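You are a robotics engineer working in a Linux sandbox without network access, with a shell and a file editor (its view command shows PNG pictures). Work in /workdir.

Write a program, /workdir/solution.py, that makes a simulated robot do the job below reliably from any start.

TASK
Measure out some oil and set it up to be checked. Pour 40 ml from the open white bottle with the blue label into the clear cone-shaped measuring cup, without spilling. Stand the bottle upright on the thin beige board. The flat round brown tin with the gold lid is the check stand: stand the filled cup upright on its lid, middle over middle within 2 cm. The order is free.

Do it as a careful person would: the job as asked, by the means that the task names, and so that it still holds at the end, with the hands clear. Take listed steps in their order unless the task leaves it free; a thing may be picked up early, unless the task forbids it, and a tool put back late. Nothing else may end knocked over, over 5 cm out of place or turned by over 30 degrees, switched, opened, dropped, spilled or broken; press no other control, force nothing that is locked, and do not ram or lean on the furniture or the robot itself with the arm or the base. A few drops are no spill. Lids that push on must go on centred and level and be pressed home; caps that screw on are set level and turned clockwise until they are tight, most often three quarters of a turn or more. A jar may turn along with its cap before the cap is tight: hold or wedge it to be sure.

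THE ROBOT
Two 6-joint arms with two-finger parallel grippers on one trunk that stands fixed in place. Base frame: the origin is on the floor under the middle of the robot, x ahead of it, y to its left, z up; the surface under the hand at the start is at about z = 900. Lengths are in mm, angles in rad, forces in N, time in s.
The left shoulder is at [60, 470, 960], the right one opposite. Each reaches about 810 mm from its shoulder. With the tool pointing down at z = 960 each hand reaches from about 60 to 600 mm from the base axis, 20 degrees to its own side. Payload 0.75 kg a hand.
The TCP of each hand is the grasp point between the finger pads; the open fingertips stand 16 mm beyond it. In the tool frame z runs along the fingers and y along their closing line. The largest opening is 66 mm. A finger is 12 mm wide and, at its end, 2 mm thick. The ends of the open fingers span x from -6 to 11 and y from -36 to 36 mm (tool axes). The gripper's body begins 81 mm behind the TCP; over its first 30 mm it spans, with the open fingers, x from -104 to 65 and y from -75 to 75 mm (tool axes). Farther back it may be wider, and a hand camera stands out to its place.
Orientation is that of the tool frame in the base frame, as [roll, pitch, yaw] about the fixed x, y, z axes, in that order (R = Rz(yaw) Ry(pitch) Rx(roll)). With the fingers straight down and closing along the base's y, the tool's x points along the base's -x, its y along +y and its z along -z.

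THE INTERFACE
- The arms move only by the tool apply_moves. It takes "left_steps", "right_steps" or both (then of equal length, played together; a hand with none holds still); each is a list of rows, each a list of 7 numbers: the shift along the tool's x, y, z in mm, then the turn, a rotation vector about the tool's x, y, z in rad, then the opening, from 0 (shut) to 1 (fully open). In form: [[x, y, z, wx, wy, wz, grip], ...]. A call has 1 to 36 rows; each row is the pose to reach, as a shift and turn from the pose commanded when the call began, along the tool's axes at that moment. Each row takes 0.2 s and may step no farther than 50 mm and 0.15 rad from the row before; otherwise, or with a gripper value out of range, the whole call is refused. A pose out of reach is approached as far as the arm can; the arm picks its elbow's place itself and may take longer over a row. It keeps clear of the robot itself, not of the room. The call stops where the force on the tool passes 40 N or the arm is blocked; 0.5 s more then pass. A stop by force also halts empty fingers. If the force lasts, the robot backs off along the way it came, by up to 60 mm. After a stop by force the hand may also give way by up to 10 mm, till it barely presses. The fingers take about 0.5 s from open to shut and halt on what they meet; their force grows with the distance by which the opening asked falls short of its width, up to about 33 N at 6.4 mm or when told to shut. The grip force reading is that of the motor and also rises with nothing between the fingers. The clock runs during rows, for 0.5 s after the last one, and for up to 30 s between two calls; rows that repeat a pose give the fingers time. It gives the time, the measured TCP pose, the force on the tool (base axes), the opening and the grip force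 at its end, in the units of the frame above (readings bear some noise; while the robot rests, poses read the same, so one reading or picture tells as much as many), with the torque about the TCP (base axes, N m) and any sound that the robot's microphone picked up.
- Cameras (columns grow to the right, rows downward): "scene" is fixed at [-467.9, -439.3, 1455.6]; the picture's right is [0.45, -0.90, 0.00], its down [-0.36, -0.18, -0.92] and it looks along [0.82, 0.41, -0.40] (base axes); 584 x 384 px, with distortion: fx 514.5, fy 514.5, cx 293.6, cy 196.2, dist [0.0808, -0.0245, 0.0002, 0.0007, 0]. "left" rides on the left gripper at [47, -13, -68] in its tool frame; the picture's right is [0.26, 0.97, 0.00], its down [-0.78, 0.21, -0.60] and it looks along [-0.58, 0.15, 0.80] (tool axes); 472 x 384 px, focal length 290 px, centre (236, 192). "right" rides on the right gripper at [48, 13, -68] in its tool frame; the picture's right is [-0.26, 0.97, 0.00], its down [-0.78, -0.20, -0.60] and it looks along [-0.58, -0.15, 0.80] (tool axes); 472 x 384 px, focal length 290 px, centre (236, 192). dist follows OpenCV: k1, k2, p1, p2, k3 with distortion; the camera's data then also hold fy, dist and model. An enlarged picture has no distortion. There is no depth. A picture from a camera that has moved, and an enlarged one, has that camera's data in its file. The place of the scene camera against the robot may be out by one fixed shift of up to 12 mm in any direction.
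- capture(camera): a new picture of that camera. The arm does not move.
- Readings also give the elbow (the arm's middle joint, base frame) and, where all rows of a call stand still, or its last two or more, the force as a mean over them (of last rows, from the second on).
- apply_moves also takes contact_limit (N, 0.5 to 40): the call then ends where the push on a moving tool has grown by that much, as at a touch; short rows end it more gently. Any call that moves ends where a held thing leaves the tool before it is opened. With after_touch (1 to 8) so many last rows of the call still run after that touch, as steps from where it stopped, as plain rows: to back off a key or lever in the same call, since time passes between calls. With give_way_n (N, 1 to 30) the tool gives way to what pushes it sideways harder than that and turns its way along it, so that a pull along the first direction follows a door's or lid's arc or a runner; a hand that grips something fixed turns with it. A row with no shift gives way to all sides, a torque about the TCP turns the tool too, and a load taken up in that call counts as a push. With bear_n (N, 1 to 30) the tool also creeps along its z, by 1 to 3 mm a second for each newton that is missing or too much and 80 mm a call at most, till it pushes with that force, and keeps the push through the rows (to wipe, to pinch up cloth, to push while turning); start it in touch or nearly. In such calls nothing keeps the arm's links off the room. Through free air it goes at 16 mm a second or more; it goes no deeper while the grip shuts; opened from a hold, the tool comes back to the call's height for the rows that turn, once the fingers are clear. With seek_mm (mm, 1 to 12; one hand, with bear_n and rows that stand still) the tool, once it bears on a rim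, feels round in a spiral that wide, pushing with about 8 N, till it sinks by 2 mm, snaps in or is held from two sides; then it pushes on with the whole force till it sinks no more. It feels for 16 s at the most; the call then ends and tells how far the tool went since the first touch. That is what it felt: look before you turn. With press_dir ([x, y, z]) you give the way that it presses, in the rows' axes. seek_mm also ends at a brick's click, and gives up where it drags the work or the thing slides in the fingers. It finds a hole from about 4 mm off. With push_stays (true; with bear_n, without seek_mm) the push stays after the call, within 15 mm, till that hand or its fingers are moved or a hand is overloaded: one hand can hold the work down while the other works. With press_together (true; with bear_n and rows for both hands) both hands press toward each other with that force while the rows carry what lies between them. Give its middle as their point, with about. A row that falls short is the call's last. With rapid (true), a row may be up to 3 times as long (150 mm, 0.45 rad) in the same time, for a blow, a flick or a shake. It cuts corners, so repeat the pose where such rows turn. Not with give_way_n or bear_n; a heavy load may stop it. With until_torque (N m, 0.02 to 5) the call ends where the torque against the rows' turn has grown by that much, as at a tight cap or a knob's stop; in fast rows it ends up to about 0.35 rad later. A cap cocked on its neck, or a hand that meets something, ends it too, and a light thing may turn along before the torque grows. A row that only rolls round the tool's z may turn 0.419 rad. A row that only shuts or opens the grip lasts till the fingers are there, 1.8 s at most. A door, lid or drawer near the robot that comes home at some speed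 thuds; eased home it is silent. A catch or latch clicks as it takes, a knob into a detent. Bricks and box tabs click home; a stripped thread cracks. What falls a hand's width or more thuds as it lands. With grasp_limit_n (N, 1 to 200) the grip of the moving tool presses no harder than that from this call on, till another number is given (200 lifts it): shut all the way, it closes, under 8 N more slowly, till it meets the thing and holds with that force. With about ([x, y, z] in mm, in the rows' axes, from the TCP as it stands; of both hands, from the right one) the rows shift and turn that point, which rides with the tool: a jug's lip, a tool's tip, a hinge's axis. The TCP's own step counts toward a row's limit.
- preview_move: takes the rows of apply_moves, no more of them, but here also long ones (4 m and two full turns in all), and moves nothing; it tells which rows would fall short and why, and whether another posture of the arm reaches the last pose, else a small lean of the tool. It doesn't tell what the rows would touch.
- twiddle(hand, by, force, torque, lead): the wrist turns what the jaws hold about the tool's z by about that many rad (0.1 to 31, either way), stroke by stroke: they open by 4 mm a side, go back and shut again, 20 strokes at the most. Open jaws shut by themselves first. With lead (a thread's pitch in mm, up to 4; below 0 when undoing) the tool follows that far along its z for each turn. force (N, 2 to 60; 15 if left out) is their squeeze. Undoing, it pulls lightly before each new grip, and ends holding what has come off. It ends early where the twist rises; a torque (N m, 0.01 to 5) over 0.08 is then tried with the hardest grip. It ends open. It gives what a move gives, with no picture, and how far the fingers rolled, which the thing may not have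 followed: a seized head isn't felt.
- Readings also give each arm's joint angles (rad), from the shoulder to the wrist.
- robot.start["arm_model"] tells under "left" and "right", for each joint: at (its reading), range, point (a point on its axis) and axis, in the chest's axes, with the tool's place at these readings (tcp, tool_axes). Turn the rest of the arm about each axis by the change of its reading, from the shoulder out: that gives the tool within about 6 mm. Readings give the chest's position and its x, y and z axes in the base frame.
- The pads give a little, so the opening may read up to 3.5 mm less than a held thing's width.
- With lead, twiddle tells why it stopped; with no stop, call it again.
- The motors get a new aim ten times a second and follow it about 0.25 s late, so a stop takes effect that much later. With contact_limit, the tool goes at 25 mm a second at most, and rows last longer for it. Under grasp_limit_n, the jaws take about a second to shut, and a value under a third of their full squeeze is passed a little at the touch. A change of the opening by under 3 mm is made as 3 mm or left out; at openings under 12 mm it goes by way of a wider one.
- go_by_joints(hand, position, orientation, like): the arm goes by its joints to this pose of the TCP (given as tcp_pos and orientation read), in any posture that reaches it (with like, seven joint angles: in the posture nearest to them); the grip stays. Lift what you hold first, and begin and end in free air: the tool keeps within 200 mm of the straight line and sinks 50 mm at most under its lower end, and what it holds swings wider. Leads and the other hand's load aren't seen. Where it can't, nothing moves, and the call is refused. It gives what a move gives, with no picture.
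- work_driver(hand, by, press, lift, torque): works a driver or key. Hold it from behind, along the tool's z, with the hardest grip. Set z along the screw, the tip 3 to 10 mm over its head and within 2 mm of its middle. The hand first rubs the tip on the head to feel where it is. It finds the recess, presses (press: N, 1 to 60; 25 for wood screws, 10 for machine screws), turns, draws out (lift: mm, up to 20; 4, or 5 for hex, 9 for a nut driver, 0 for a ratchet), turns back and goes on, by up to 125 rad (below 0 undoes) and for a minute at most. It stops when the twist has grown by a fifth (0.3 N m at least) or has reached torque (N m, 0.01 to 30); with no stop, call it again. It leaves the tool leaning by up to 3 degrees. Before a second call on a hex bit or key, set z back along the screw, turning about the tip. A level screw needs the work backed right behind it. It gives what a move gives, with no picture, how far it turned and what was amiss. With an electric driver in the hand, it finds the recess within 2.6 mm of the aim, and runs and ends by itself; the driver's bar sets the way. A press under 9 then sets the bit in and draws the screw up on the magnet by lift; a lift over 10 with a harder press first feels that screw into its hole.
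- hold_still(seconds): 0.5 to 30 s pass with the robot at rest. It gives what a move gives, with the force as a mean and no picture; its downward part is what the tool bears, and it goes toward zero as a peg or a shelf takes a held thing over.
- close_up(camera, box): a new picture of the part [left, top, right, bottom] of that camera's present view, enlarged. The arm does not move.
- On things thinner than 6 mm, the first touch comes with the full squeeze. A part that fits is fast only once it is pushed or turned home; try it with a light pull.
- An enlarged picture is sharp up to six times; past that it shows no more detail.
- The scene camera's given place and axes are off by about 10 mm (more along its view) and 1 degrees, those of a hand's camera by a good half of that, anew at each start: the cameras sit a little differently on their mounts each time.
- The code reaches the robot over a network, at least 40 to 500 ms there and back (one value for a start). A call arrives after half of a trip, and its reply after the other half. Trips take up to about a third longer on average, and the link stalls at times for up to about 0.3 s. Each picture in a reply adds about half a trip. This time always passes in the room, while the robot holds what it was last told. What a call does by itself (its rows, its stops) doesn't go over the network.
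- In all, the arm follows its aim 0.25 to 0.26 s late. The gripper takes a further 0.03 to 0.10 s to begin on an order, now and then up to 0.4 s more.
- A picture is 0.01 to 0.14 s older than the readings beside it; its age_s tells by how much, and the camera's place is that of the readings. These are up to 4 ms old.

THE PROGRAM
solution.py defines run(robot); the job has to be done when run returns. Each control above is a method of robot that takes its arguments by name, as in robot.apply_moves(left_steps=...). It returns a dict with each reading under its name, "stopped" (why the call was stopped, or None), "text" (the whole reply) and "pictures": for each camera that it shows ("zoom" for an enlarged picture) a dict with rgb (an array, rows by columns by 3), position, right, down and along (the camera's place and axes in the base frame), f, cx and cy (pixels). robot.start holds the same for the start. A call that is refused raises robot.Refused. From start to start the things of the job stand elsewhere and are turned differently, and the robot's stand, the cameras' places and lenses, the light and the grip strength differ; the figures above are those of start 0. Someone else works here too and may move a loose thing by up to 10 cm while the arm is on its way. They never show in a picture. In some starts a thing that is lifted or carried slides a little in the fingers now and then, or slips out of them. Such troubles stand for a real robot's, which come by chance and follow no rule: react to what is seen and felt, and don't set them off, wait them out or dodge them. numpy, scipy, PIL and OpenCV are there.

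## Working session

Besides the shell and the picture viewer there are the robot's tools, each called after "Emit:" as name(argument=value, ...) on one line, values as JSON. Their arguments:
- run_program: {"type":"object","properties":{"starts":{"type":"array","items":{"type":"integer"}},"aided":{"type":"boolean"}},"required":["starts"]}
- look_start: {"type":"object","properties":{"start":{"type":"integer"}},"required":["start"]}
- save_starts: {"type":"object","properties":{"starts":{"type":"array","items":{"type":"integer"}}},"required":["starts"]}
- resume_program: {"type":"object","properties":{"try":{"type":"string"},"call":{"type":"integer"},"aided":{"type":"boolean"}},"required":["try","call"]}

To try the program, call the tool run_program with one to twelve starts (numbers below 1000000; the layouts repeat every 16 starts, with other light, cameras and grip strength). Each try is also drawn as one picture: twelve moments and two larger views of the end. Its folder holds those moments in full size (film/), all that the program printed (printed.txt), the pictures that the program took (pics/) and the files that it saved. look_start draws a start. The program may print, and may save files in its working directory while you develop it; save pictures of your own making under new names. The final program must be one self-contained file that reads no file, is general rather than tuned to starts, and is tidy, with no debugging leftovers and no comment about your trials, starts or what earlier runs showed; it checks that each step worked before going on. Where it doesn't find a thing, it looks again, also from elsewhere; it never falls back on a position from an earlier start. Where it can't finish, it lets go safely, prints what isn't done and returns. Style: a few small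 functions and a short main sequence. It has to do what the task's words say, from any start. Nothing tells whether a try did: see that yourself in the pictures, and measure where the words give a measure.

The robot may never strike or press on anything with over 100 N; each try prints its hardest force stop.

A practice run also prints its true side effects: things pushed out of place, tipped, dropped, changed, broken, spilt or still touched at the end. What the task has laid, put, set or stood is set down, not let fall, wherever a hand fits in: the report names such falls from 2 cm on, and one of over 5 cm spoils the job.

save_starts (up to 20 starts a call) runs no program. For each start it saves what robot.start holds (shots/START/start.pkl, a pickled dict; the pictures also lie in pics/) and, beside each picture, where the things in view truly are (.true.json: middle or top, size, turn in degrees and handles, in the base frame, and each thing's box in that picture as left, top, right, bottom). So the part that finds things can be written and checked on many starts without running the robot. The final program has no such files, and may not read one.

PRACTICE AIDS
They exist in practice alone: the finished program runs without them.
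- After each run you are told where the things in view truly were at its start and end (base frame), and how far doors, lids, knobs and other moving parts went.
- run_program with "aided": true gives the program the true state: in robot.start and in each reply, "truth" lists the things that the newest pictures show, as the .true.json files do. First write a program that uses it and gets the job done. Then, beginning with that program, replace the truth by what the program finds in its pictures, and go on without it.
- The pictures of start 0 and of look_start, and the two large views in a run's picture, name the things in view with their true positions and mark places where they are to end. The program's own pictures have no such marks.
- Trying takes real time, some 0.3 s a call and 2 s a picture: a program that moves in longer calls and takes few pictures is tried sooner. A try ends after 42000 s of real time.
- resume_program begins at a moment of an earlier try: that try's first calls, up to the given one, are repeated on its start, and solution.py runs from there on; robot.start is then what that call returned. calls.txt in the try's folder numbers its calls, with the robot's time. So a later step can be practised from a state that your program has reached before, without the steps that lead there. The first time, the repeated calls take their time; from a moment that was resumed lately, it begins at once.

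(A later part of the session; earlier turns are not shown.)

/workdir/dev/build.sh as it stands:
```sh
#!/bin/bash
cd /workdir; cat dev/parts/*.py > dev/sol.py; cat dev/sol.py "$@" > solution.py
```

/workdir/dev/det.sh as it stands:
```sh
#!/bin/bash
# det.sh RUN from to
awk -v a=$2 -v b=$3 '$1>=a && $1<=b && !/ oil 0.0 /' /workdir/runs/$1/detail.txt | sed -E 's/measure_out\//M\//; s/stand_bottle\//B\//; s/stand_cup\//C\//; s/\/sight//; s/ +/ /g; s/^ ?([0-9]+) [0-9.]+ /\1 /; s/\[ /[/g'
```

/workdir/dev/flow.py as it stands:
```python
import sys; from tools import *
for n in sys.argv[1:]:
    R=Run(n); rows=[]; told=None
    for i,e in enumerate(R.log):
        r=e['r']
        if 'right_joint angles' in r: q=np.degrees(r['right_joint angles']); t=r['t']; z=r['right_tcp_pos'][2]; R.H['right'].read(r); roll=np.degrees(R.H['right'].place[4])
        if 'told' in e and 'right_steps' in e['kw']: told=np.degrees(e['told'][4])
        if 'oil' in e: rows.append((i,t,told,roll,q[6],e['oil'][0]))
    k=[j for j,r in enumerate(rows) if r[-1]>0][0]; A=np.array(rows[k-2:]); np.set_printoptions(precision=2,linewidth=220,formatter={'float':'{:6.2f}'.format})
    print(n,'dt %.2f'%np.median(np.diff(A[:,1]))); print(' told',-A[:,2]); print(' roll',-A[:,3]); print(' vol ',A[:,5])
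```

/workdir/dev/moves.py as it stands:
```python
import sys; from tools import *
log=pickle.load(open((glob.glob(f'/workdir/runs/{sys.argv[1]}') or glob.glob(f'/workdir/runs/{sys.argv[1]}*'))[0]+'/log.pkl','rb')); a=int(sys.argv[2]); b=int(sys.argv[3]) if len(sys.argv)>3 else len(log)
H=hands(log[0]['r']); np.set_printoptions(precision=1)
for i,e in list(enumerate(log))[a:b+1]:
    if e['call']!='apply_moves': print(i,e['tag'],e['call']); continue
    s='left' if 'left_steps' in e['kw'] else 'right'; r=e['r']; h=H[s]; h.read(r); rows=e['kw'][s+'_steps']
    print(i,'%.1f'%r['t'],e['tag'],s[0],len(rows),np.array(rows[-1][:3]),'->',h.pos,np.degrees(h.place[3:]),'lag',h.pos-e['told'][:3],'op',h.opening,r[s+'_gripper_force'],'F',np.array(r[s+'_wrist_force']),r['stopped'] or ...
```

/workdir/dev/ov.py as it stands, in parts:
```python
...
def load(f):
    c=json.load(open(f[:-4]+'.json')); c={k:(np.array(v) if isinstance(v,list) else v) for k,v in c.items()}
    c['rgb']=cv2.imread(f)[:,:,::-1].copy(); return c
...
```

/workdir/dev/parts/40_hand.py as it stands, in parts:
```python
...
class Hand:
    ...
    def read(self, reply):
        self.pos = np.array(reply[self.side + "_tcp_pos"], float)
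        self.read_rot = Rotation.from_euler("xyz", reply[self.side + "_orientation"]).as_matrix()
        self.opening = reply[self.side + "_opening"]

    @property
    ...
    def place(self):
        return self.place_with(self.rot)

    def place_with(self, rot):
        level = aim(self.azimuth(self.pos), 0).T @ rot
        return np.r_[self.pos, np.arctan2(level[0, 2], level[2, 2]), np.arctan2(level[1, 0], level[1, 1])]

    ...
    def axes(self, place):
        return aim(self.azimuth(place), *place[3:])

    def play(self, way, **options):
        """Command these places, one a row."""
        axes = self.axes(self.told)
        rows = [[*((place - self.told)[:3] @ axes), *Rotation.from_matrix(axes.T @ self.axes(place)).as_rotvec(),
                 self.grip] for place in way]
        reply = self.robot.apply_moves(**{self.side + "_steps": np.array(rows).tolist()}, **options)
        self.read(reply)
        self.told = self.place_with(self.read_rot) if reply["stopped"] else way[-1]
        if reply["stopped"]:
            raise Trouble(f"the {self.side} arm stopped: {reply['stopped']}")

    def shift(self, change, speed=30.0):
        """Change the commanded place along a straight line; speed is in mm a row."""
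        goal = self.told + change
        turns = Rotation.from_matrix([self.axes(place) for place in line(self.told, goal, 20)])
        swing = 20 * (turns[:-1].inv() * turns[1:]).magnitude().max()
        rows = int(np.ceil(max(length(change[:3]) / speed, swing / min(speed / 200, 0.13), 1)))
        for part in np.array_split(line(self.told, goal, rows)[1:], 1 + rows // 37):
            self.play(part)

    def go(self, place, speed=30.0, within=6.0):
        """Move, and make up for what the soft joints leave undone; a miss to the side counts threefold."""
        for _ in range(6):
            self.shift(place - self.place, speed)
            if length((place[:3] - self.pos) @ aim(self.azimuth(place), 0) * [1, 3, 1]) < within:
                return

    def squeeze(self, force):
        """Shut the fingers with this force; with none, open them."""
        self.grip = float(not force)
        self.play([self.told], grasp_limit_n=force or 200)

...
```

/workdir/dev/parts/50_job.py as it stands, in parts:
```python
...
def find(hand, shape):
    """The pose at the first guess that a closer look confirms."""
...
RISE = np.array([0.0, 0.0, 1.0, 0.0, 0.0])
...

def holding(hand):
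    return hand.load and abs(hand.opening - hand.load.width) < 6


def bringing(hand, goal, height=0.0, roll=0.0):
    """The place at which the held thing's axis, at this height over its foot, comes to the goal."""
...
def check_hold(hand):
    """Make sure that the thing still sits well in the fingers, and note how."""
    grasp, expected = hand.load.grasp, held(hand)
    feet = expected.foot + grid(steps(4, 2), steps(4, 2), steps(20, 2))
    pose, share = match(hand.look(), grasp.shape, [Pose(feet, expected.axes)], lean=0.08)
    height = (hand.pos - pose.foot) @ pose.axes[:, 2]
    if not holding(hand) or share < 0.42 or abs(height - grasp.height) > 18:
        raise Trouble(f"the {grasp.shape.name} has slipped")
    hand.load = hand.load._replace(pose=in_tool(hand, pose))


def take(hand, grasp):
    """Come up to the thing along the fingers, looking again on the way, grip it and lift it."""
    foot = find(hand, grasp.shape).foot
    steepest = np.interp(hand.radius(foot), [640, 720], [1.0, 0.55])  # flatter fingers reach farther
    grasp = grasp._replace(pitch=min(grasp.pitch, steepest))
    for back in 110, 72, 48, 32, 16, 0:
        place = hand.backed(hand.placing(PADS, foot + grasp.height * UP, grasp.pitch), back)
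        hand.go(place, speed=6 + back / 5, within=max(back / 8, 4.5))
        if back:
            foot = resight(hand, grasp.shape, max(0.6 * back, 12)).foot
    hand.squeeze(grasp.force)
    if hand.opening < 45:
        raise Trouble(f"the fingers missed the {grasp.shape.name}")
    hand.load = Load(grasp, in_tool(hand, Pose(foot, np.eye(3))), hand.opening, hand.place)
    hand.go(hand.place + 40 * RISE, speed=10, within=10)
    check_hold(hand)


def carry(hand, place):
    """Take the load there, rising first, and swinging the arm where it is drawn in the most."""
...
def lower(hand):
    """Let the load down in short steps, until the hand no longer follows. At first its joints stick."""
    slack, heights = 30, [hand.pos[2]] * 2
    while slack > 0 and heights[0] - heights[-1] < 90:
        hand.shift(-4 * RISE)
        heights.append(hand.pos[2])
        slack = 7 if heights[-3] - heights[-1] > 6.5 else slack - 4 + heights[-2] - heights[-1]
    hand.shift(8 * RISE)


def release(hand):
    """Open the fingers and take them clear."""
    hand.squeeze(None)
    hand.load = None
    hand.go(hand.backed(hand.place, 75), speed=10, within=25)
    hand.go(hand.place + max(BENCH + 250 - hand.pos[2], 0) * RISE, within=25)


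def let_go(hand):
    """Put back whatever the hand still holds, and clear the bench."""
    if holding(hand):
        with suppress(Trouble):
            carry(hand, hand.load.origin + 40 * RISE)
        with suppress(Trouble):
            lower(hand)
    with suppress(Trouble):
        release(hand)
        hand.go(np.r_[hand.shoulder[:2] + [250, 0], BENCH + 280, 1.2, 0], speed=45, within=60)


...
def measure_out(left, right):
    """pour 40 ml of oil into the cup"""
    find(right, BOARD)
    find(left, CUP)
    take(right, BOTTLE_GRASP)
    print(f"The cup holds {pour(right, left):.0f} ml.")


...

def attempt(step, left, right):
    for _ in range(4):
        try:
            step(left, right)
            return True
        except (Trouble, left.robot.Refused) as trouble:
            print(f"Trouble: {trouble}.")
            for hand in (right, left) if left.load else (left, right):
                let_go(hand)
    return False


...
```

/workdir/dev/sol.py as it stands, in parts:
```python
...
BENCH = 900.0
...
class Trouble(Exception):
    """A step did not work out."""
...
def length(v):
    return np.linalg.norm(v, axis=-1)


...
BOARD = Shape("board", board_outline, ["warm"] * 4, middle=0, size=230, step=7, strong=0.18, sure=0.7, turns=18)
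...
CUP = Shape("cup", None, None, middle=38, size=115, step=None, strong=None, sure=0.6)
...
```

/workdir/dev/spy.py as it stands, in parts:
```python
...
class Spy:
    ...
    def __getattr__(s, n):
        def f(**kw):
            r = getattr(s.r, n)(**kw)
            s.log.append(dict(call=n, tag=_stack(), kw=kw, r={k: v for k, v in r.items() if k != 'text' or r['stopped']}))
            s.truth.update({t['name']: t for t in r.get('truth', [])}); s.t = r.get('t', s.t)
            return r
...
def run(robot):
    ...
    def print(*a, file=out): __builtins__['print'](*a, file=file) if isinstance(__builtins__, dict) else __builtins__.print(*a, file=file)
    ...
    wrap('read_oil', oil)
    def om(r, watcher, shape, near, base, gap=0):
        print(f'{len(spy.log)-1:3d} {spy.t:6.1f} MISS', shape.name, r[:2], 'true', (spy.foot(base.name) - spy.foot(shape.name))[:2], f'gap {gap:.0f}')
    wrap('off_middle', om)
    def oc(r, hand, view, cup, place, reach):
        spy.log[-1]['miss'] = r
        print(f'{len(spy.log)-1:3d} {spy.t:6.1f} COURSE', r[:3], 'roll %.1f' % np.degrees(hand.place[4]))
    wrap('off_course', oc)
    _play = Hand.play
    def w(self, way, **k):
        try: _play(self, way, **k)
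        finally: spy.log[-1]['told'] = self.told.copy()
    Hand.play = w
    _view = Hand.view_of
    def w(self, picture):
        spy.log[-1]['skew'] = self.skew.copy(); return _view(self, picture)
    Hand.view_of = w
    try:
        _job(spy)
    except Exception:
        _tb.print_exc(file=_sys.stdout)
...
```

```bash
cd /workdir/dev; python - <<'E'
def sub(f,a,b):
    s=open(f).read(); assert a in s,(f,a); open(f,'w').write(s.replace(a,b))
f='parts/40_hand.py'
sub(f,'''        self.opening = reply[self.side + "_opening"]
''','''        self.opening, self.joints = reply[self.side + "_opening"], np.array(reply[self.side + "_joint angles"])
''')
sub(f,'''        reply = self.robot.apply_moves(**{self.side + "_steps": np.array(rows).tolist()}, **options)
        self.read(reply)
        self.told = self.place_with(self.read_rot) if reply["stopped"] else way[-1]
        if reply["stopped"]:
            raise Trouble(f"the {self.side} arm stopped: {reply['stopped']}")
''','''        if not self.arrived(self.robot.apply_moves(**{self.side + "_steps": np.array(rows).tolist()}, **options), way[-1]):
            if self.load:
                raise Trouble(f"the {self.side} arm does not reach")
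            self.swing(way[-1])

    def swing(self, place):
        """Go by the joints, which also takes the wrist through its dead point."""
        orientation = Rotation.from_matrix(self.axes(place)).as_euler("xyz")
        self.arrived(self.robot.go_by_joints(hand=self.side, position=place[:3].tolist(), orientation=orientation.tolist(),
                                             like=(self.joints * [1, 1, 1, 1, 0, 1, 0]).tolist()), place)

    def arrived(self, reply, place):
        """Take in a move's reply. Tells whether the arm could follow to the place."""
        self.read(reply)
        followed = not reply["stopped"] and "out of reach" not in reply["text"]
        self.told = place if followed else self.place_with(self.read_rot)
        if self.load and abs(self.opening - self.load.width) > 6:
            name, self.load = self.load.grasp.shape.name, None
            raise Trouble(f"the {name} has slipped out of the fingers")
        if reply["stopped"]:
            raise Trouble(f"the {self.side} arm {reply['stopped']}")
        return followed
''')
sub(f,'''        swing = 20 * (turns[:-1].inv() * turns[1:]).magnitude().max()
        rows = int(np.ceil(max(length(change[:3]) / speed, swing / min(speed / 200, 0.13), 1)))''','''        angle = 20 * (turns[:-1].inv() * turns[1:]).magnitude().max()
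        rows = int(np.ceil(max(length(change[:3]) / speed, angle / min(speed / 200, 0.13), 1)))''')
sub(f,'''[1, 3, 1]) < within:
                return
''','''[1, 3, 1]) < within:
                return
        if length(place[:3] - self.pos) > within + 25:
            raise Trouble(f"the {self.side} hand does not get to its place")
''')
f='parts/50_job.py'
sub(f,'''def holding(hand):
    return hand.load and abs(hand.opening - hand.load.width) < 6


''','')
sub(f,'if not holding(hand) or share < 0.42','if share < 0.42')
sub(f,'[640, 720], [1.0, 0.55]','[640, 695], [1.0, 0.68]')
sub(f,'slack, heights = 30, [hand.pos[2]] * 2','slack, heights = 28 + max(hand.told[2] - hand.pos[2], 0), [hand.pos[2]] * 2')
sub(f,'''    hand.squeeze(None)
    hand.load = None
''','''    hand.load = None
    hand.squeeze(None)
''')
sub(f,'''    if holding(hand):
        with suppress(Trouble):
            carry(hand, hand.load.origin + 40 * RISE)
        with suppress(Trouble):
            lower(hand)
    with suppress(Trouble):
        release(hand)
        hand.go(np.r_[hand.shoulder[:2] + [250, 0], BENCH + 280, 1.2, 0], speed=45, within=60)
''','''    troubles = Trouble, hand.robot.Refused
    with suppress(*troubles):
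        if hand.load:
            carry(hand, hand.load.origin + 40 * RISE)
    with suppress(*troubles):
        if not hand.grip and hand.opening > 15:
            lower(hand)
    with suppress(*troubles):
        release(hand)
        hand.swing(np.r_[hand.shoulder[:2] + [250, 0], BENCH + 280, 1.2, 0])
''')
sub(f,'''def attempt(step, left, right):
    for _ in range(4):''','''def attempt(step, left, right):
    for _ in range(8):''')
s=open('spy.py').read()
s=s.replace("if k != 'text' or r['stopped']}","if k != 'text' or r['stopped'] or n == 'go_by_joints' or 'out of reach' in v}")
s=s.replace("""    _play = Hand.play
    def w(self, way, **k):
        try: _play(self, way, **k)
        finally: spy.log[-1]['told'] = self.told.copy()
    Hand.play = w""","""    _arr = Hand.arrived
    def w(self, reply, place):
        try: return _arr(self, reply, place)
        finally:
            spy.log[-1]['told'] = self.told.copy()
            if 'out of reach' in reply['text']: G['print']('SHORT', spy.log[-1]['tag'], [l[:130] for l in reply['text'].splitlines() if 'out of reach' in l])
    Hand.arrived = w""")
open('spy.py','w').write(s)
s=open('moves.py').read()
s=s.replace("if e['call']!='apply_moves'","if e['call']=='go_by_joints': e=dict(e,call='apply_moves',kw={e['kw']['hand']+'_steps':[[0,0,0]]})\n    if e['call']!='apply_moves'")
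open('moves.py','w').write(s)
E
cat > e_sing.py <<'E'


def run(robot):
    left, right = Hand(robot, "left"), Hand(robot, "right")
    def st(tag): print(tag, right.place[:3].round(), np.degrees(right.place[3:]).round(1), 'q', np.degrees(right.joints).round(1), 'lag', (right.pos - right.told[:3]).round(1))
    for k in range(3):
        right.go(np.array([400., -290 - 40 * k, 1040, 0.2, 0]), speed=40, within=20); st('low')
        for j in range(2):
            right.shift(70 * RISE, speed=5 + 3 * k); st('up')
        right.swing(np.r_[right.shoulder[:2] + [250, 0], BENCH + 280, 1.2, 0]); st('rest')
    right.swing(np.array([400., -290, 1040, 0.2, 0])); st('swing low')
    try: right.go(np.array([900., -470, 1200, 0.2, 0]), speed=40, within=20)
    except Exception as e: print(type(e), e)
    st('far')
E
./build.sh dev/e_sing.py dev/spy.py; python -c "import sol"
```

```text
(no output)
```

Emit:
run_program(starts=[10], aided=true)

```text
start 10: the program ran to its end; ended at 38 s after 15 calls; force stops 0; side effects: none; picture: runs/023_start10/film.png
truly, at the start (base frame, mm): oil bottle middle [516.0, -141.0, 979.0], turned -49.0 degrees; measuring cup middle [451.0, -30.0, 938.0], turned 138.0 degrees; batch board middle [439.0, -374.0, 903.0], turned -167.0 degrees; wax tin middle [405.0, 119.0, 914.0], turned 173.0 degrees; drill bit middle [446.0, -800.0, 1119.0], turned to 0.0 degrees (shut 0.0, open 360.0); drill head middle [444.0, -800.0, 1306.0], slid to -0.0 (shut 0.0, open 192.0)
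truly, at the end (base frame, mm): oil bottle middle [516.0, -141.0, 979.0], turned -49.0 degrees; measuring cup middle [451.0, -30.0, 938.0], turned 138.0 degrees; batch board middle [439.0, -374.0, 903.0], turned -167.0 degrees; wax tin middle [405.0, 119.0, 914.0], turned 173.0 degrees; pressure knob middle [872.0, -270.0, 1170.0], turned to 120.0 degrees (shut 0.0, open 180.0); hinge arm middle [753.0, -413.0, 940.0], turned to -0.0 degrees (shut 0.0, open 100.0); hinge arm middle [753.0, -327.0, 940.0], turned to -0.0 degrees (shut 0.0, open 100.0); hinge arm middle [675.0, -412.0, 940.0], turned to -0.0 degrees (shut 0.0, open 100.0); cup hinge middle [693.0, -412.0, 910.0], turned -90.0 degrees; cup hinge middle [771.0, -328.0, 910.0], turned -92.0 degrees; hinge arm middle [675.0, -329.0, 940.0], turned to -0.0 degrees (shut 0.0, open 100.0); hinge tray middle [705.0, -370.0, 914.0], turned -90.0 degrees; cup hinge middle [693.0, -328.0, 910.0], turned -86.0 degrees; air valve lever middle [837.0, -141.0, 1120.0], turned to 90.0 degrees (shut 0.0, open 90.0); hinge arm middle [597.0, -411.0, 940.0], turned to -0.0 degrees (shut 0.0, open 100.0); cup hinge middle [615.0, -412.0, 910.0], turned -93.0 degrees
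truly, parts that move: drill bit turns from 0 (shut) to 360 (open) degrees: 0 at the start, 0 to 0 on the way, 0 at the end; drill head slides from 0 (shut) to 192 (open) mm: -0 at the start, -0 to -0 on the way, -0 at the end; hinge arm turns from 0 (shut) to 100 (open) degrees: -0 at the start, -0 to -0 on the way, -0 at the end; hinge arm turns from 0 (shut) to 100 (open) degrees: -0 at the start, -0 to -0 on the way, -0 at the end; hinge arm turns from 0 (shut) to 100 (open) degrees: -0 at the start, -0 to -0 on the way, -0 at the end; hinge arm turns from 0 (shut) to 100 (open) degrees: -0 at the start, -0 to -0 on the way, -0 at the end; hinge arm turns from 0 (shut) to 100 (open) degrees: -0 at the start, -0 to -0 on the way, -0 at the end; hinge arm turns from 0 (shut) to 100 (open) degrees: -0 at the start, -0 to -0 on the way, -0 at the end
1 low [ 401. -292. 1043.] [11.9 -0.9] q [ 27.8 -21.3   0.  147.4   1.5 -24.2  -2.2] lag [ 1.  -2.5  3.2]
2 up [ 401. -290. 1096.] [13.3 -0.7] q [ 28.2 -27.9   0.  139.6   4.2  -8.5  -4.8] lag [  0.8   0.3 -14.1]
3 up [ 402. -288. 1166.] [13.3 -0.8] q [ 28.5 -31.3   0.  128.1  -8.1   6.5   7.3] lag [  2.    2.3 -14.3]
4 rest [ 310. -469. 1175.] [69.4  0. ] q [  0.3 -30.1   0.   98.   -0.2  91.4   0.1] lag [-0.4  0.6 -4.9]
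5 low [ 403. -333. 1045.] [11.3 -0.2] q [ 21.7 -24.9   0.  150.   -0.4 -23.8   0.2] lag [ 2.2 -2.3  0.3]
6 up [ 402. -332. 1099.] [12.8 -0.1] q [ 22.  -31.9   0.  141.8  -0.5  -7.1   0.4] lag [  1.6  -1.  -15.7]
7 up [ 403. -329. 1170.] [12.8 -0.1] q [ 22.3 -34.9   0.  129.9   1.4   7.9  -1.6] lag [  2.5   2.  -15.3]
8 rest [ 309. -469. 1175.] [69.3 -0.1] q [  0.1 -30.2   0.   98.2   0.1  91.3  -0.1] lag [-1.   0.5 -5.2]
9 low [ 401. -374. 1045.] [11.5 -0. ] q [ 15.7 -28.4   0.  152.2  -0.3 -22.2   0.2] lag [ 0.3 -3.   0.1]
10 up [ 401. -371. 1100.] [12.9  0.1] q [ 16.2 -35.2   0.  143.5   0.9  -5.4  -0.9] lag [  0.4  -0.8 -14.8]
11 up [ 404. -369. 1170.] [12.9  0. ] q [ 16.3 -37.6   0.  131.2   0.9   9.3  -1. ] lag [  2.6   1.6 -15.1]
12 rest [ 309. -469. 1175.] [69.2 -0.1] q [  0.3 -30.2   0.   98.2   0.   91.3  -0.2] lag [-0.5  1.  -5. ]
13 swing low [ 401. -292. 1040.] [11.8  0. ] q [ 27.5 -20.6   0.  147.7  -0.3 -25.4   0.2] lag [ 1.2 -1.6 -0.1]
14 SHORT go ['right hand out of reach, approached as far as the arm can: row 12 (row 12: the arm is stretched; short by 21.0 mm and 0.017 rad)']
14 <class '__main__.Refused'> it found no way there; nothing moved
14 far [ 810. -435. 1156.] [12.6 -0.3] q [ 2.7 53.7  0.  14.7  0.1 34.2 -0.4] lag [0. 0. 0.]
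```

```bash
cd /workdir/dev; python - <<'E'
def sub(f,a,b):
    s=open(f).read(); assert a in s,(f,a); open(f,'w').write(s.replace(a,b))
f='parts/50_job.py'
sub(f,'''        hand.swing(np.r_[hand.shoulder[:2] + [250, 0], BENCH + 280, 1.2, 0])
''','''        hand.rest()
''')
sub('parts/40_hand.py','''    def squeeze(self, force):''','''    def rest(self):
        self.swing(np.r_[self.shoulder[:2] + [250, 0], BENCH + 280, 1.2, 0])

    def squeeze(self, force):''')
sub(f,'''    find(right, BOARD)
    find(left, CUP)
''','''    left.rest()
    right.rest()
    find(right, BOARD)
    find(left, CUP)
''')
E
./build.sh dev/spy.py; python -c "import sol"
```

```text
(no output)
```

Emit:
run_program(starts=[10,12,14,15,26], aided=true)

```text
start 10: the program ran to its end; ended at 301 s after 352 calls; force stops 0; side effects: none; picture: runs/024_start10/film.png
truly, at the start (base frame, mm): oil bottle middle [516.0, -141.0, 979.0], turned -49.0 degrees; measuring cup middle [451.0, -30.0, 938.0], turned 138.0 degrees; batch board middle [439.0, -374.0, 903.0], turned -167.0 degrees; wax tin middle [405.0, 119.0, 914.0], turned 173.0 degrees; drill bit middle [446.0, -800.0, 1119.0], turned to 0.0 degrees (shut 0.0, open 360.0); drill head middle [444.0, -800.0, 1306.0], slid to -0.0 (shut 0.0, open 192.0)
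truly, at the end (base frame, mm): oil bottle middle [442.0, -365.0, 985.0], turned -69.0 degrees; measuring cup middle [406.0, 115.0, 966.0], turned 145.0 degrees; batch board middle [439.0, -374.0, 903.0], turned -167.0 degrees; wax tin middle [405.0, 119.0, 914.0], turned 173.0 degrees; lid middle [350.0, -130.0, 908.0], turned -90.0 degrees; door panel middle [694.0, 328.0, 963.0], turned -90.0 degrees; door panel middle [694.0, 331.0, 945.0], turned -91.0 degrees; door panel middle [695.0, 337.0, 927.0], turned -89.0 degrees; hinge arm middle [597.0, -329.0, 940.0], turned to -0.0 degrees (shut 0.0, open 100.0)
truly, parts that move: drill bit turns from 0 (shut) to 360 (open) degrees: 0 at the start, 0 to 0 on the way, 0 at the end; drill head slides from 0 (shut) to 192 (open) mm: -0 at the start, -0 to -0 on the way, -0 at the end; hinge arm turns from 0 (shut) to 100 (open) degrees: -0 at the start, -0 to -0 on the way, -0 at the end; hinge arm turns from 0 (shut) to 100 (open) degrees: -0 at the start, -0 to -0 on the way, -0 at the end; hinge arm turns from 0 (shut) to 100 (open) degrees: -0 at the start, -0 to -0 on the way, -0 at the end; hinge arm turns from 0 (shut) to 100 (open) degrees: -0 at the start, -0 to -0 on the way, -0 at the end; hinge arm turns from 0 (shut) to 100 (open) degrees: -0 at the start, -0 to -0 on the way, -0 at the end; hinge arm turns from 0 (shut) to 100 (open) degrees: -0 at the start, -0 to -0 on the way, -0 at the end
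37 Trouble: the bottle has slipped.
237 The cup holds 50 ml.
301 The bottle stands on the board, 8 mm from its middle.
352 The cup stands on the tin, 3 mm from its middle.

start 12: the program ran to its end; ended at 582 s after 433 calls; force stops 0; side effects: oil bottle tipped; spilled 71 ml or g; something was spilt; picture: runs/024_start12/film.png
truly, at the start (base frame, mm): oil bottle middle [408.0, -151.0, 979.0], turned 15.0 degrees; measuring cup middle [438.0, 68.0, 938.0], turned -122.0 degrees; batch board middle [409.0, -374.0, 903.0], turned -116.0 degrees; wax tin middle [316.0, 42.0, 914.0], turned 91.0 degrees; lid middle [300.0, -130.0, 908.0], turned -90.0 degrees; hinge arm middle [547.0, -329.0, 940.0], turned to -0.0 degrees (shut 0.0, open 100.0); door panel middle [644.0, 328.0, 963.0], turned -90.0 degrees; door panel middle [644.0, 331.0, 945.0], turned -91.0 degrees; door panel middle [645.0, 337.0, 927.0], turned -89.0 degrees
truly, at the end (base frame, mm): oil bottle middle [431.0, -209.0, 930.0], turned -43.0 degrees; measuring cup middle [438.0, 68.0, 938.0], turned -122.0 degrees; batch board middle [409.0, -374.0, 903.0], turned -116.0 degrees; wax tin middle [316.0, 42.0, 914.0], turned 91.0 degrees; hinge arm middle [547.0, -411.0, 940.0], turned to -0.0 degrees (shut 0.0, open 100.0); hinge arm middle [547.0, -329.0, 940.0], turned to -0.0 degrees (shut 0.0, open 100.0); drill head middle [394.0, -800.0, 1306.0], slid to -0.0 (shut 0.0, open 192.0); second boring head middle [394.0, 809.0, 1290.0], slid to -0.0 (shut 0.0, open 192.0); cup hinge middle [565.0, -412.0, 910.0], turned -93.0 degrees; cup hinge middle [565.0, -328.0, 910.0], turned -88.0 degrees; hinge arm middle [625.0, -412.0, 940.0], turned to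 -0.0 degrees (shut 0.0, open 100.0); third depth wheel middle [350.0, -800.0, 1398.0], turned to 180.0 degrees (shut 0.0, open 180.0); door panel middle [644.0, 328.0, 963.0], turned -90.0 degrees; hinge arm middle [625.0, -329.0, 940.0], turned to -0.0 degrees (shut 0.0, open 100.0); door panel middle [644.0, 331.0, 945.0], turned -91.0 degrees; cup hinge middle [643.0, -412.0, 910.0], turned -90.0 degrees
truly, parts that move: hinge arm turns from 0 (shut) to 100 (open) degrees: -0 at the start, -0 to -0 on the way, -0 at the end; hinge arm turns from 0 (shut) to 100 (open) degrees: -0 at the start, -0 to -0 on the way, -0 at the end; hinge arm turns from 0 (shut) to 100 (open) degrees: -0 at the start, -0 to -0 on the way, -0 at the end; drill head slides from 0 (shut) to 192 (open) mm: -0 at the start, -0 to -0 on the way, -0 at the end; third depth wheel turns from 0 (shut) to 180 (open) degrees: 180 at the start, 180 to 180 on the way, 180 at the end; hinge arm turns from 0 (shut) to 100 (open) degrees: -0 at the start, -0 to -0 on the way, -0 at the end; second cup bit turns from 0 (shut) to 360 (open) degrees: 0 at the start, 0 to 0 on the way, 0 at the end; second boring head slides from 0 (shut) to 192 (open) mm: -0 at the start, -0 to -0 on the way, -0 at the end
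132 Trouble: the bottle's mouth is not to be seen.
189 Trouble: the bottle is not to be seen.
227 Trouble: the bottle is not to be seen.
267 Trouble: the bottle is not to be seen.
307 Trouble: the bottle is not to be seen.
347 Trouble: the bottle is not to be seen.
387 Trouble: the bottle is not to be seen.
425 Trouble: the bottle is not to be seen.
433 Not done: pour 40 ml of oil into the cup.
433 Not done: stand the bottle on the board.
433 Not done: stand the cup on the tin.

start 14: the program ran to its end; ended at 361 s after 288 calls; force stops 0; side effects: none; picture: runs/024_start14/film.png
truly, at the start (base frame, mm): oil bottle middle [467.0, -180.0, 979.0], turned 122.0 degrees; measuring cup middle [448.0, -17.0, 938.0], turned 164.0 degrees; batch board middle [438.0, -296.0, 903.0], turned -179.0 degrees; wax tin middle [336.0, 191.0, 914.0], turned -123.0 degrees; lid middle [300.0, -30.0, 908.0], turned -90.0 degrees; hinge arm middle [547.0, -229.0, 940.0], turned to -0.0 degrees (shut 0.0, open 100.0); door panel middle [644.0, 428.0, 963.0], turned -90.0 degrees; door panel middle [644.0, 431.0, 945.0], turned -91.0 degrees; hinge arm middle [547.0, -311.0, 940.0], turned to -0.0 degrees (shut 0.0, open 100.0); cup hinge middle [565.0, -228.0, 910.0], turned -88.0 degrees; door panel middle [645.0, 437.0, 927.0], turned -89.0 degrees; door panel middle [645.0, 440.0, 909.0], turned -90.0 degrees
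truly, at the end (base frame, mm): oil bottle middle [426.0, -283.0, 985.0], turned 111.0 degrees; measuring cup middle [342.0, 187.0, 966.0], turned 169.0 degrees; batch board middle [438.0, -296.0, 903.0], turned -179.0 degrees; wax tin middle [336.0, 191.0, 914.0], turned -123.0 degrees; lid middle [300.0, -30.0, 908.0], turned -90.0 degrees; hinge arm middle [537.0, -259.0, 940.0], turned to -0.0 degrees (shut 0.0, open 100.0); door panel middle [644.0, 428.0, 963.0], turned -90.0 degrees; door panel middle [644.0, 431.0, 945.0], turned -91.0 degrees
truly, parts that move: hinge arm turns from 0 (shut) to 100 (open) degrees: -0 at the start, -0 to -0 on the way, -0 at the end; hinge arm turns from 0 (shut) to 100 (open) degrees: -0 at the start, -0 to -0 on the way, -0 at the end; hinge arm turns from 0 (shut) to 100 (open) degrees: -0 at the start, -0 to -0 on the way, -0 at the end; hinge arm turns from 0 (shut) to 100 (open) degrees: -0 at the start, -0 to -0 on the way, -0 at the end; emergency stop button slides from 0 (shut) to 12 (open) mm: 0 at the start, 0 to 0 on the way, 0 at the end; hinge arm turns from 0 (shut) to 100 (open) degrees: -0 at the start, -0 to -0 on the way, -0 at the end; hinge arm turns from 0 (shut) to 100 (open) degrees: -0 at the start, -0 to -0 on the way, -0 at the end; hinge arm turns from 0 (shut) to 100 (open) degrees: -0 at the start, -0 to -0 on the way, -0 at the end
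186 The cup holds 40 ml.
234 The bottle stands on the board, 12 mm from its middle.
288 The cup stands on the tin, 7 mm from its middle.

start 15: the program ran to its end; ended at 220 s after 284 calls; force stops 0; side effects: none; picture: runs/024_start15/film.png
truly, at the start (base frame, mm): oil bottle middle [437.0, -101.0, 979.0], turned 148.0 degrees; measuring cup middle [429.0, 28.0, 938.0], turned -165.0 degrees; batch board middle [331.0, -383.0, 903.0], turned -113.0 degrees; wax tin middle [440.0, 239.0, 914.0], turned -141.0 degrees; lid middle [300.0, -80.0, 908.0], turned -90.0 degrees; hinge arm middle [547.0, -279.0, 940.0], turned to -0.0 degrees (shut 0.0, open 100.0); cup hinge middle [565.0, -278.0, 910.0], turned -88.0 degrees; hinge arm middle [547.0, -361.0, 940.0], turned to -0.0 degrees (shut 0.0, open 100.0)
truly, at the end (base frame, mm): oil bottle middle [326.0, -376.0, 985.0], turned 122.0 degrees; measuring cup middle [445.0, 238.0, 966.0], turned -147.0 degrees; batch board middle [331.0, -383.0, 903.0], turned -113.0 degrees; wax tin middle [440.0, 239.0, 914.0], turned -141.0 degrees; lid middle [300.0, -80.0, 908.0], turned -90.0 degrees; door panel middle [644.0, 378.0, 963.0], turned -90.0 degrees; door panel middle [644.0, 381.0, 945.0], turned -91.0 degrees; door panel middle [645.0, 387.0, 927.0], turned -89.0 degrees; door panel middle [645.0, 390.0, 909.0], turned -90.0 degrees; bored door panel middle [640.0, -15.0, 909.0], turned -89.0 degrees; hinge arm middle [547.0, -279.0, 940.0], turned to -0.0 degrees (shut 0.0, open 100.0); cup hinge middle [565.0, -278.0, 910.0], turned -88.0 degrees; counter reset button middle [804.0, 300.0, 1175.0], slid to -0.0 (shut 0.0, open 5.0); first head switch middle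 [799.0, 225.0, 1085.0], turned to 90.0 degrees (shut 0.0, open 90.0); motor stop button middle [804.0, 300.0, 1085.0], slid to -0.0 (shut 0.0, open 5.0); second head switch middle [799.0, 165.0, 1085.0], turned to 90.0 degrees (shut 0.0, open 90.0)
truly, parts that move: hinge arm turns from 0 (shut) to 100 (open) degrees: -0 at the start, -0 to -0 on the way, -0 at the end; hinge arm turns from 0 (shut) to 100 (open) degrees: -0 at the start, -0 to -0 on the way, -0 at the end; second cup bit turns from 0 (shut) to 360 (open) degrees: 0 at the start, 0 to 0 on the way, 0 at the end; second boring head slides from 0 (shut) to 192 (open) mm: -0 at the start, -0 to -0 on the way, -0 at the end; hinge arm turns from 0 (shut) to 100 (open) degrees: -0 at the start, -0 to -0 on the way, -0 at the end; hinge arm turns from 0 (shut) to 100 (open) degrees: -0 at the start, -0 to -0 on the way, -0 at the end; hinge arm turns from 0 (shut) to 100 (open) degrees: -0 at the start, -0 to -0 on the way, -0 at the end; air valve lever turns from 0 (shut) to 90 (open) degrees: 90 at the start, 90 to 90 on the way, 90 at the end
164 The cup holds 41 ml.
204 The bottle stands on the board, 3 mm from its middle.
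284 The cup stands on the tin, 6 mm from its middle.

start 26: the program ran to its end; ended at 564 s after 478 calls; force stops 0; side effects: none; picture: runs/024_start26/film.png
truly, at the start (base frame, mm): oil bottle middle [516.0, -141.0, 979.0], turned -49.0 degrees; measuring cup middle [451.0, -30.0, 938.0], turned 138.0 degrees; batch board middle [439.0, -374.0, 903.0], turned -167.0 degrees; wax tin middle [405.0, 119.0, 914.0], turned 173.0 degrees; lid middle [350.0, -130.0, 908.0], turned -90.0 degrees; second cup bit middle [445.0, 809.0, 1102.0], turned to 0.0 degrees (shut 0.0, open 360.0); second boring head middle [444.0, 809.0, 1290.0], slid to -0.0 (shut 0.0, open 192.0); second depth wheel middle [399.0, 809.0, 1398.0], turned to 180.0 degrees (shut 0.0, open 180.0); hinge arm middle [597.0, -329.0, 940.0], turned to -0.0 degrees (shut 0.0, open 100.0); hinge arm middle [597.0, -411.0, 940.0], turned to -0.0 degrees (shut 0.0, open 100.0)
truly, at the end (base frame, mm): oil bottle middle [429.0, -367.0, 985.0], turned -69.0 degrees; measuring cup middle [409.0, 117.0, 966.0], turned 145.0 degrees; batch board middle [439.0, -374.0, 903.0], turned -167.0 degrees; wax tin middle [405.0, 119.0, 914.0], turned 173.0 degrees; door panel middle [694.0, 328.0, 963.0], turned -90.0 degrees; door panel middle [694.0, 331.0, 945.0], turned -91.0 degrees; door panel middle [695.0, 337.0, 927.0], turned -89.0 degrees; hinge arm middle [597.0, -329.0, 940.0], turned to -0.0 degrees (shut 0.0, open 100.0); door panel middle [695.0, 340.0, 909.0], turned -90.0 degrees
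truly, parts that move: second cup bit turns from 0 (shut) to 360 (open) degrees: 0 at the start, 0 to 0 on the way, 0 at the end; second boring head slides from 0 (shut) to 192 (open) mm: -0 at the start, -0 to -0 on the way, -0 at the end; second depth wheel turns from 0 (shut) to 180 (open) degrees: 180 at the start, 180 to 180 on the way, 180 at the end; hinge arm turns from 0 (shut) to 100 (open) degrees: -0 at the start, -0 to -0 on the way, -0 at the end; hinge arm turns from 0 (shut) to 100 (open) degrees: -0 at the start, -0 to -0 on the way, -0 at the end; drill head slides from 0 (shut) to 192 (open) mm: -0 at the start, -0 to -0 on the way, -0 at the end; hinge arm turns from 0 (shut) to 100 (open) degrees: -0 at the start, -0 to -0 on the way, -0 at the end; hinge arm turns from 0 (shut) to 100 (open) degrees: -0 at the start, -0 to -0 on the way, -0 at the end
40 Trouble: the bottle has slipped out of the fingers.
144 Trouble: the bottle's mouth is not to be seen.
198 Trouble: the bottle has slipped.
386 The cup holds 41 ml.
430 The bottle stands on the board, 7 mm from its middle.
478 The cup stands on the tin, 5 mm from its middle.
```

```bash
cd /workdir/dev; python flow.py 024_start10; ./det.sh 024_start12 120 135 | cut -c1-130; python moves.py 024_start12 123 160 | grep -v close_up | grep " r " | cut -c1-150
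```

```text
024_start10 dt 1.10
 told [ 91.56  92.56  93.56  93.22  93.58  93.80  94.30  94.28  94.48  94.61  94.92  88.92  88.92  89.92  90.33  90.27]
 roll [ 91.12  92.37  92.95  92.95  93.17  93.45  94.02  94.09  94.09  94.38  94.99  89.28  89.07  90.17  90.38  90.42]
 vol  [  0.00   0.00   6.82   9.26  12.60  14.14  18.99  22.40  26.27  29.01  30.98  28.52  19.46  22.02  26.07  50.07]
120 M/pour/trickle neck 0.50 [582.5 2.3 1025.4] err [20.5 12.3 97.4] tilt 83.7
120 COURSE [7.9 -7.9 -8. ] roll -79.1
122 M/pour/trickle neck 0.50 [568.9 -12.9 1042. ] err [1.9 2.1 118. ] tilt 90.2
122 COURSE [11.8 -9.6 -8.2] roll -80.0
124 M/pour/trickle neck 0.56 [572.7 -17.4 1041.3] err [-0.3 4.6 122.3] tilt 91.7
124 COURSE [7.7 -5. -4.8] roll -81.1
126 M/pour/trickle neck 0.55 [574.5 -17.3 1040.6] err [-1.5 7.7 126.6] tilt 92.8
126 COURSE [6.8 -3.4 -2.1] roll -82.0
128 M/pour/trickle neck 0.55 [570.8 -23.1 1041.9] err [-9.2 4.9 129.9] tilt 93.9
128 COURSE [6.1 -3.1 -1.5] roll -82.7
130 M/pour/trickle neck 0.27 [572.8 -33.1 987.7] err [-11.2 -3.1 73.7] tilt 83.4
132 Trouble: the bottle's mouth is not to be seen.
123 136.7 measure_out/pour/trickle/steer r 1 [9.9 1.8 2.4] -> [576.8 -17.4 972.7] [ 13.1 -74. ] lag [ -2.3   0.3 -11.3] op 53.9 29.0 F [-3.4 -2.5  2.8
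125 138.6 measure_out/pour/trickle/steer r 1 [5.8 1.  2.1] -> [579.7 -20.7 967. ] [ 13.5 -74.9] lag [ -4.    0.  -14.1] op 53.9 29.1 F [-7.2 -6.1  3. 
127 140.4 measure_out/pour/trickle/steer r 1 [ 4.3 -0.2  2. ] -> [583.8 -23.4 963.4] [ 13.8 -75.7] lag [ -4.   -0.6 -16.4] op 53.9 28.6 F [-15.8 -12.3
129 142.1 measure_out/pour/trickle/steer r 1 [ 3.8 -0.4  1.7] -> [587.6 -25.6 963.1] [ 13.6 -76.8] lag [ -3.9  -1.  -15.8] op 53.9 28.8 F [-15.3 -11.9
131 145.4 measure_out/pour r 9 [0. 0. 0.] -> [596.9 -29.8 985. ] [ 10.7 -44.7] lag [ 5.4 -5.2  6.1] op 54.2 28.9 F [-0.3 -4.6  9.7]  
132 148.9 measure_out/pour/go r 13 [-13.8  -5.4 -37.1] -> [570.2 -46.3 998.1] [14.2 10.6] lag [ 7.4 -3.8 -2.1] op 54.2 29.3 F [10.7  7.7  4.2]  
137 157.0 let_go/carry/go r 2 [-22.5   4.7  -6. ] -> [568.4 -47.2 999. ] [16.6 11.5] lag [  5.6  -4.7 -24.9] op 53.9 28.4 F [ 5.7  0.3 -4.6]  
138 158.3 let_go/carry/go r 2 [-22.2   4.1  -3.8] -> [ 566.6  -42.2 1002.8] [16.5 10.8] lag [  2.   -0.6 -43.9] op 53.9 28.7 F [  0.9  -1.  -11.6]  
139 159.6 let_go/carry/go r 2 [-19.3  -1.9  -3.9] -> [ 569.8  -43.8 1017.7] [14.8 10.6] lag [  1.6   1.9 -48. ] op 53.9 29.0 F [ 2.   1.5 -9.4]  
140 163.1 let_go/carry/go r 13 [  27.6   -5.3 -183.7] -> [ 429.5 -163.1 1048.4] [12.1  7.2] lag [  3.9   1.7 -21.4] op 53.9 29.3 F [13.3  8.9 -5.5]  
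141 164.3 let_go/carry/go r 2 [26.5 -1.9  2.6] -> [ 423.9 -165.6 1039.4] [11.5  7.4] lag [ 0.5 -0.9 -3.8] op 53.9 28.9 F [ 1.3 -0.4  4.4]  
142 165.6 let_go/carry/go r 2 [17.3  5.5  7.5] -> [ 421.3 -158.6 1019.5] [14.2  7.5] lag [-0.4 -2.5 -6.1] op 53.9 28.6 F [-5.4 -6.3  0.6]  
143 166.7 let_go/lower r 1 [ 3.9 -0.5  0.9] -> [ 421.6 -157.4 1016.4] [14.3  7.5] lag [-0.1 -1.3 -5.2] op 53.9 28.8 F [-1.2 -1.5  4.1]  
144 167.9 let_go/lower r 1 [ 3.9 -0.5  0.9] -> [ 421.9 -157.1 1014. ] [14.1  7.4] lag [ 0.2 -1.  -3.6] op 53.9 28.7 F [1.4 0.6 6. ]  
145 168.9 let_go/lower r 1 [ 3.9 -0.5  0.9] -> [ 422.4 -156.9 1009.1] [14.1  7.4] lag [ 0.7 -0.8 -4.5] op 53.9 29.1 F [1.4 1.3 5.8]  
146 170.0 let_go/lower r 1 [ 3.9 -0.5  0.9] -> [ 421.8 -157.1 1005.3] [14.3  7.4] lag [ 0.1 -1.  -4.3] op 53.9 28.6 F [0.1 0.3 5.4]  
147 171.1 let_go/lower r 1 [ 3.9 -0.5  0.9] -> [ 421.  -157.2 1001.2] [14.1  7.4] lag [-0.7 -1.1 -4.4] op 53.9 28.5 F [0.3 1.8 6.2]  
148 172.2 let_go/lower r 1 [ 3.9 -0.5  0.9] -> [ 421.7 -156.8  997.5] [14.3  7.4] lag [ 0.  -0.7 -4.1] op 53.9 28.2 F [0.6 1.4 6.7]  
149 173.4 let_go/lower r 1 [ 3.9 -0.5  0.9] -> [ 421.9 -156.6  994. ] [14.1  7.4] lag [ 0.2 -0.5 -3.6] op 53.9 28.5 F [ 2.5 -0.2  5.3]  
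150 174.4 let_go/lower r 1 [ 3.9 -0.5  0.9] -> [ 421.9 -156.6  989.1] [14.2  7.4] lag [ 0.2 -0.5 -4.5] op 53.9 29.1 F [0.9 1.  5.7]  
151 175.5 let_go/lower r 1 [ 3.9 -0.5  0.9] -> [ 421.6 -156.8  985.6] [14.1  7.4] lag [-0.1 -0.7 -4. ] op 53.9 28.5 F [2.5 1.5 6.8]  
152 176.6 let_go/lower r 1 [ 3.9 -0.5  0.9] -> [ 422.1 -156.8  982.7] [14.   7.4] lag [ 0.4 -0.7 -2.9] op 53.9 28.2 F [0.8 2.2 6.3]  
153 177.6 let_go/lower r 1 [ 3.9 -0.5  0.9] -> [ 422.6 -156.3  982.4] [13.3  7.4] lag [ 0.9 -0.2  0.8] op 53.9 28.4 F [ 0.5 -0.5  8.4]  
154 178.7 let_go/lower r 1 [ 3.9 -0.5  0.9] -> [ 423.2 -155.6  982. ] [12.7  7.5] lag [1.5 0.5 4.4] op 53.9 28.9 F [-0.5 -0.7 10.6]  
155 179.8 let_go/lower r 1 [-7.7  1.  -1.8] -> [ 422.8 -155.7  982.1] [13.2  7.5] lag [ 1.1  0.4 -3.5] op 53.9 28.7 F [ 2.   0.2 -2.1]  
156 181.0 let_go/release/squeeze r 1 [0. 0. 0.] -> [ 421.8 -155.2  980. ] [13.8  7.3] lag [ 0.1  0.9 -5.6] op 66.1 0.0 F [2.2 4.  0.3]  
157 183.5 let_go/release/go r 8 [ -1.    0.  -77.3] -> [ 367.1 -204.4  993.1] [14.7  7.4] lag [  2.    0.9 -11.3] op 66.1 0.1 F [10.9  7.2 -7.6]  
158 185.6 let_go/release/go r 6 [-151.4   19.6  -36.1] -> [ 368.5 -203.3 1143.3] [15.4  7.3] lag [  3.4   2.  -18. ] op 66.1 0.1 F [ 1.3  1.9 -8.6]  
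159 188.4 let_go/rest/swing r 1 [0 0 0] -> [ 313.8 -469.6 1170.4] [70.3 -0.1] lag [ 3.8  0.3 -9.6] op 66.1 0.0 F [ 2.7  1.7 -8.2]  
```

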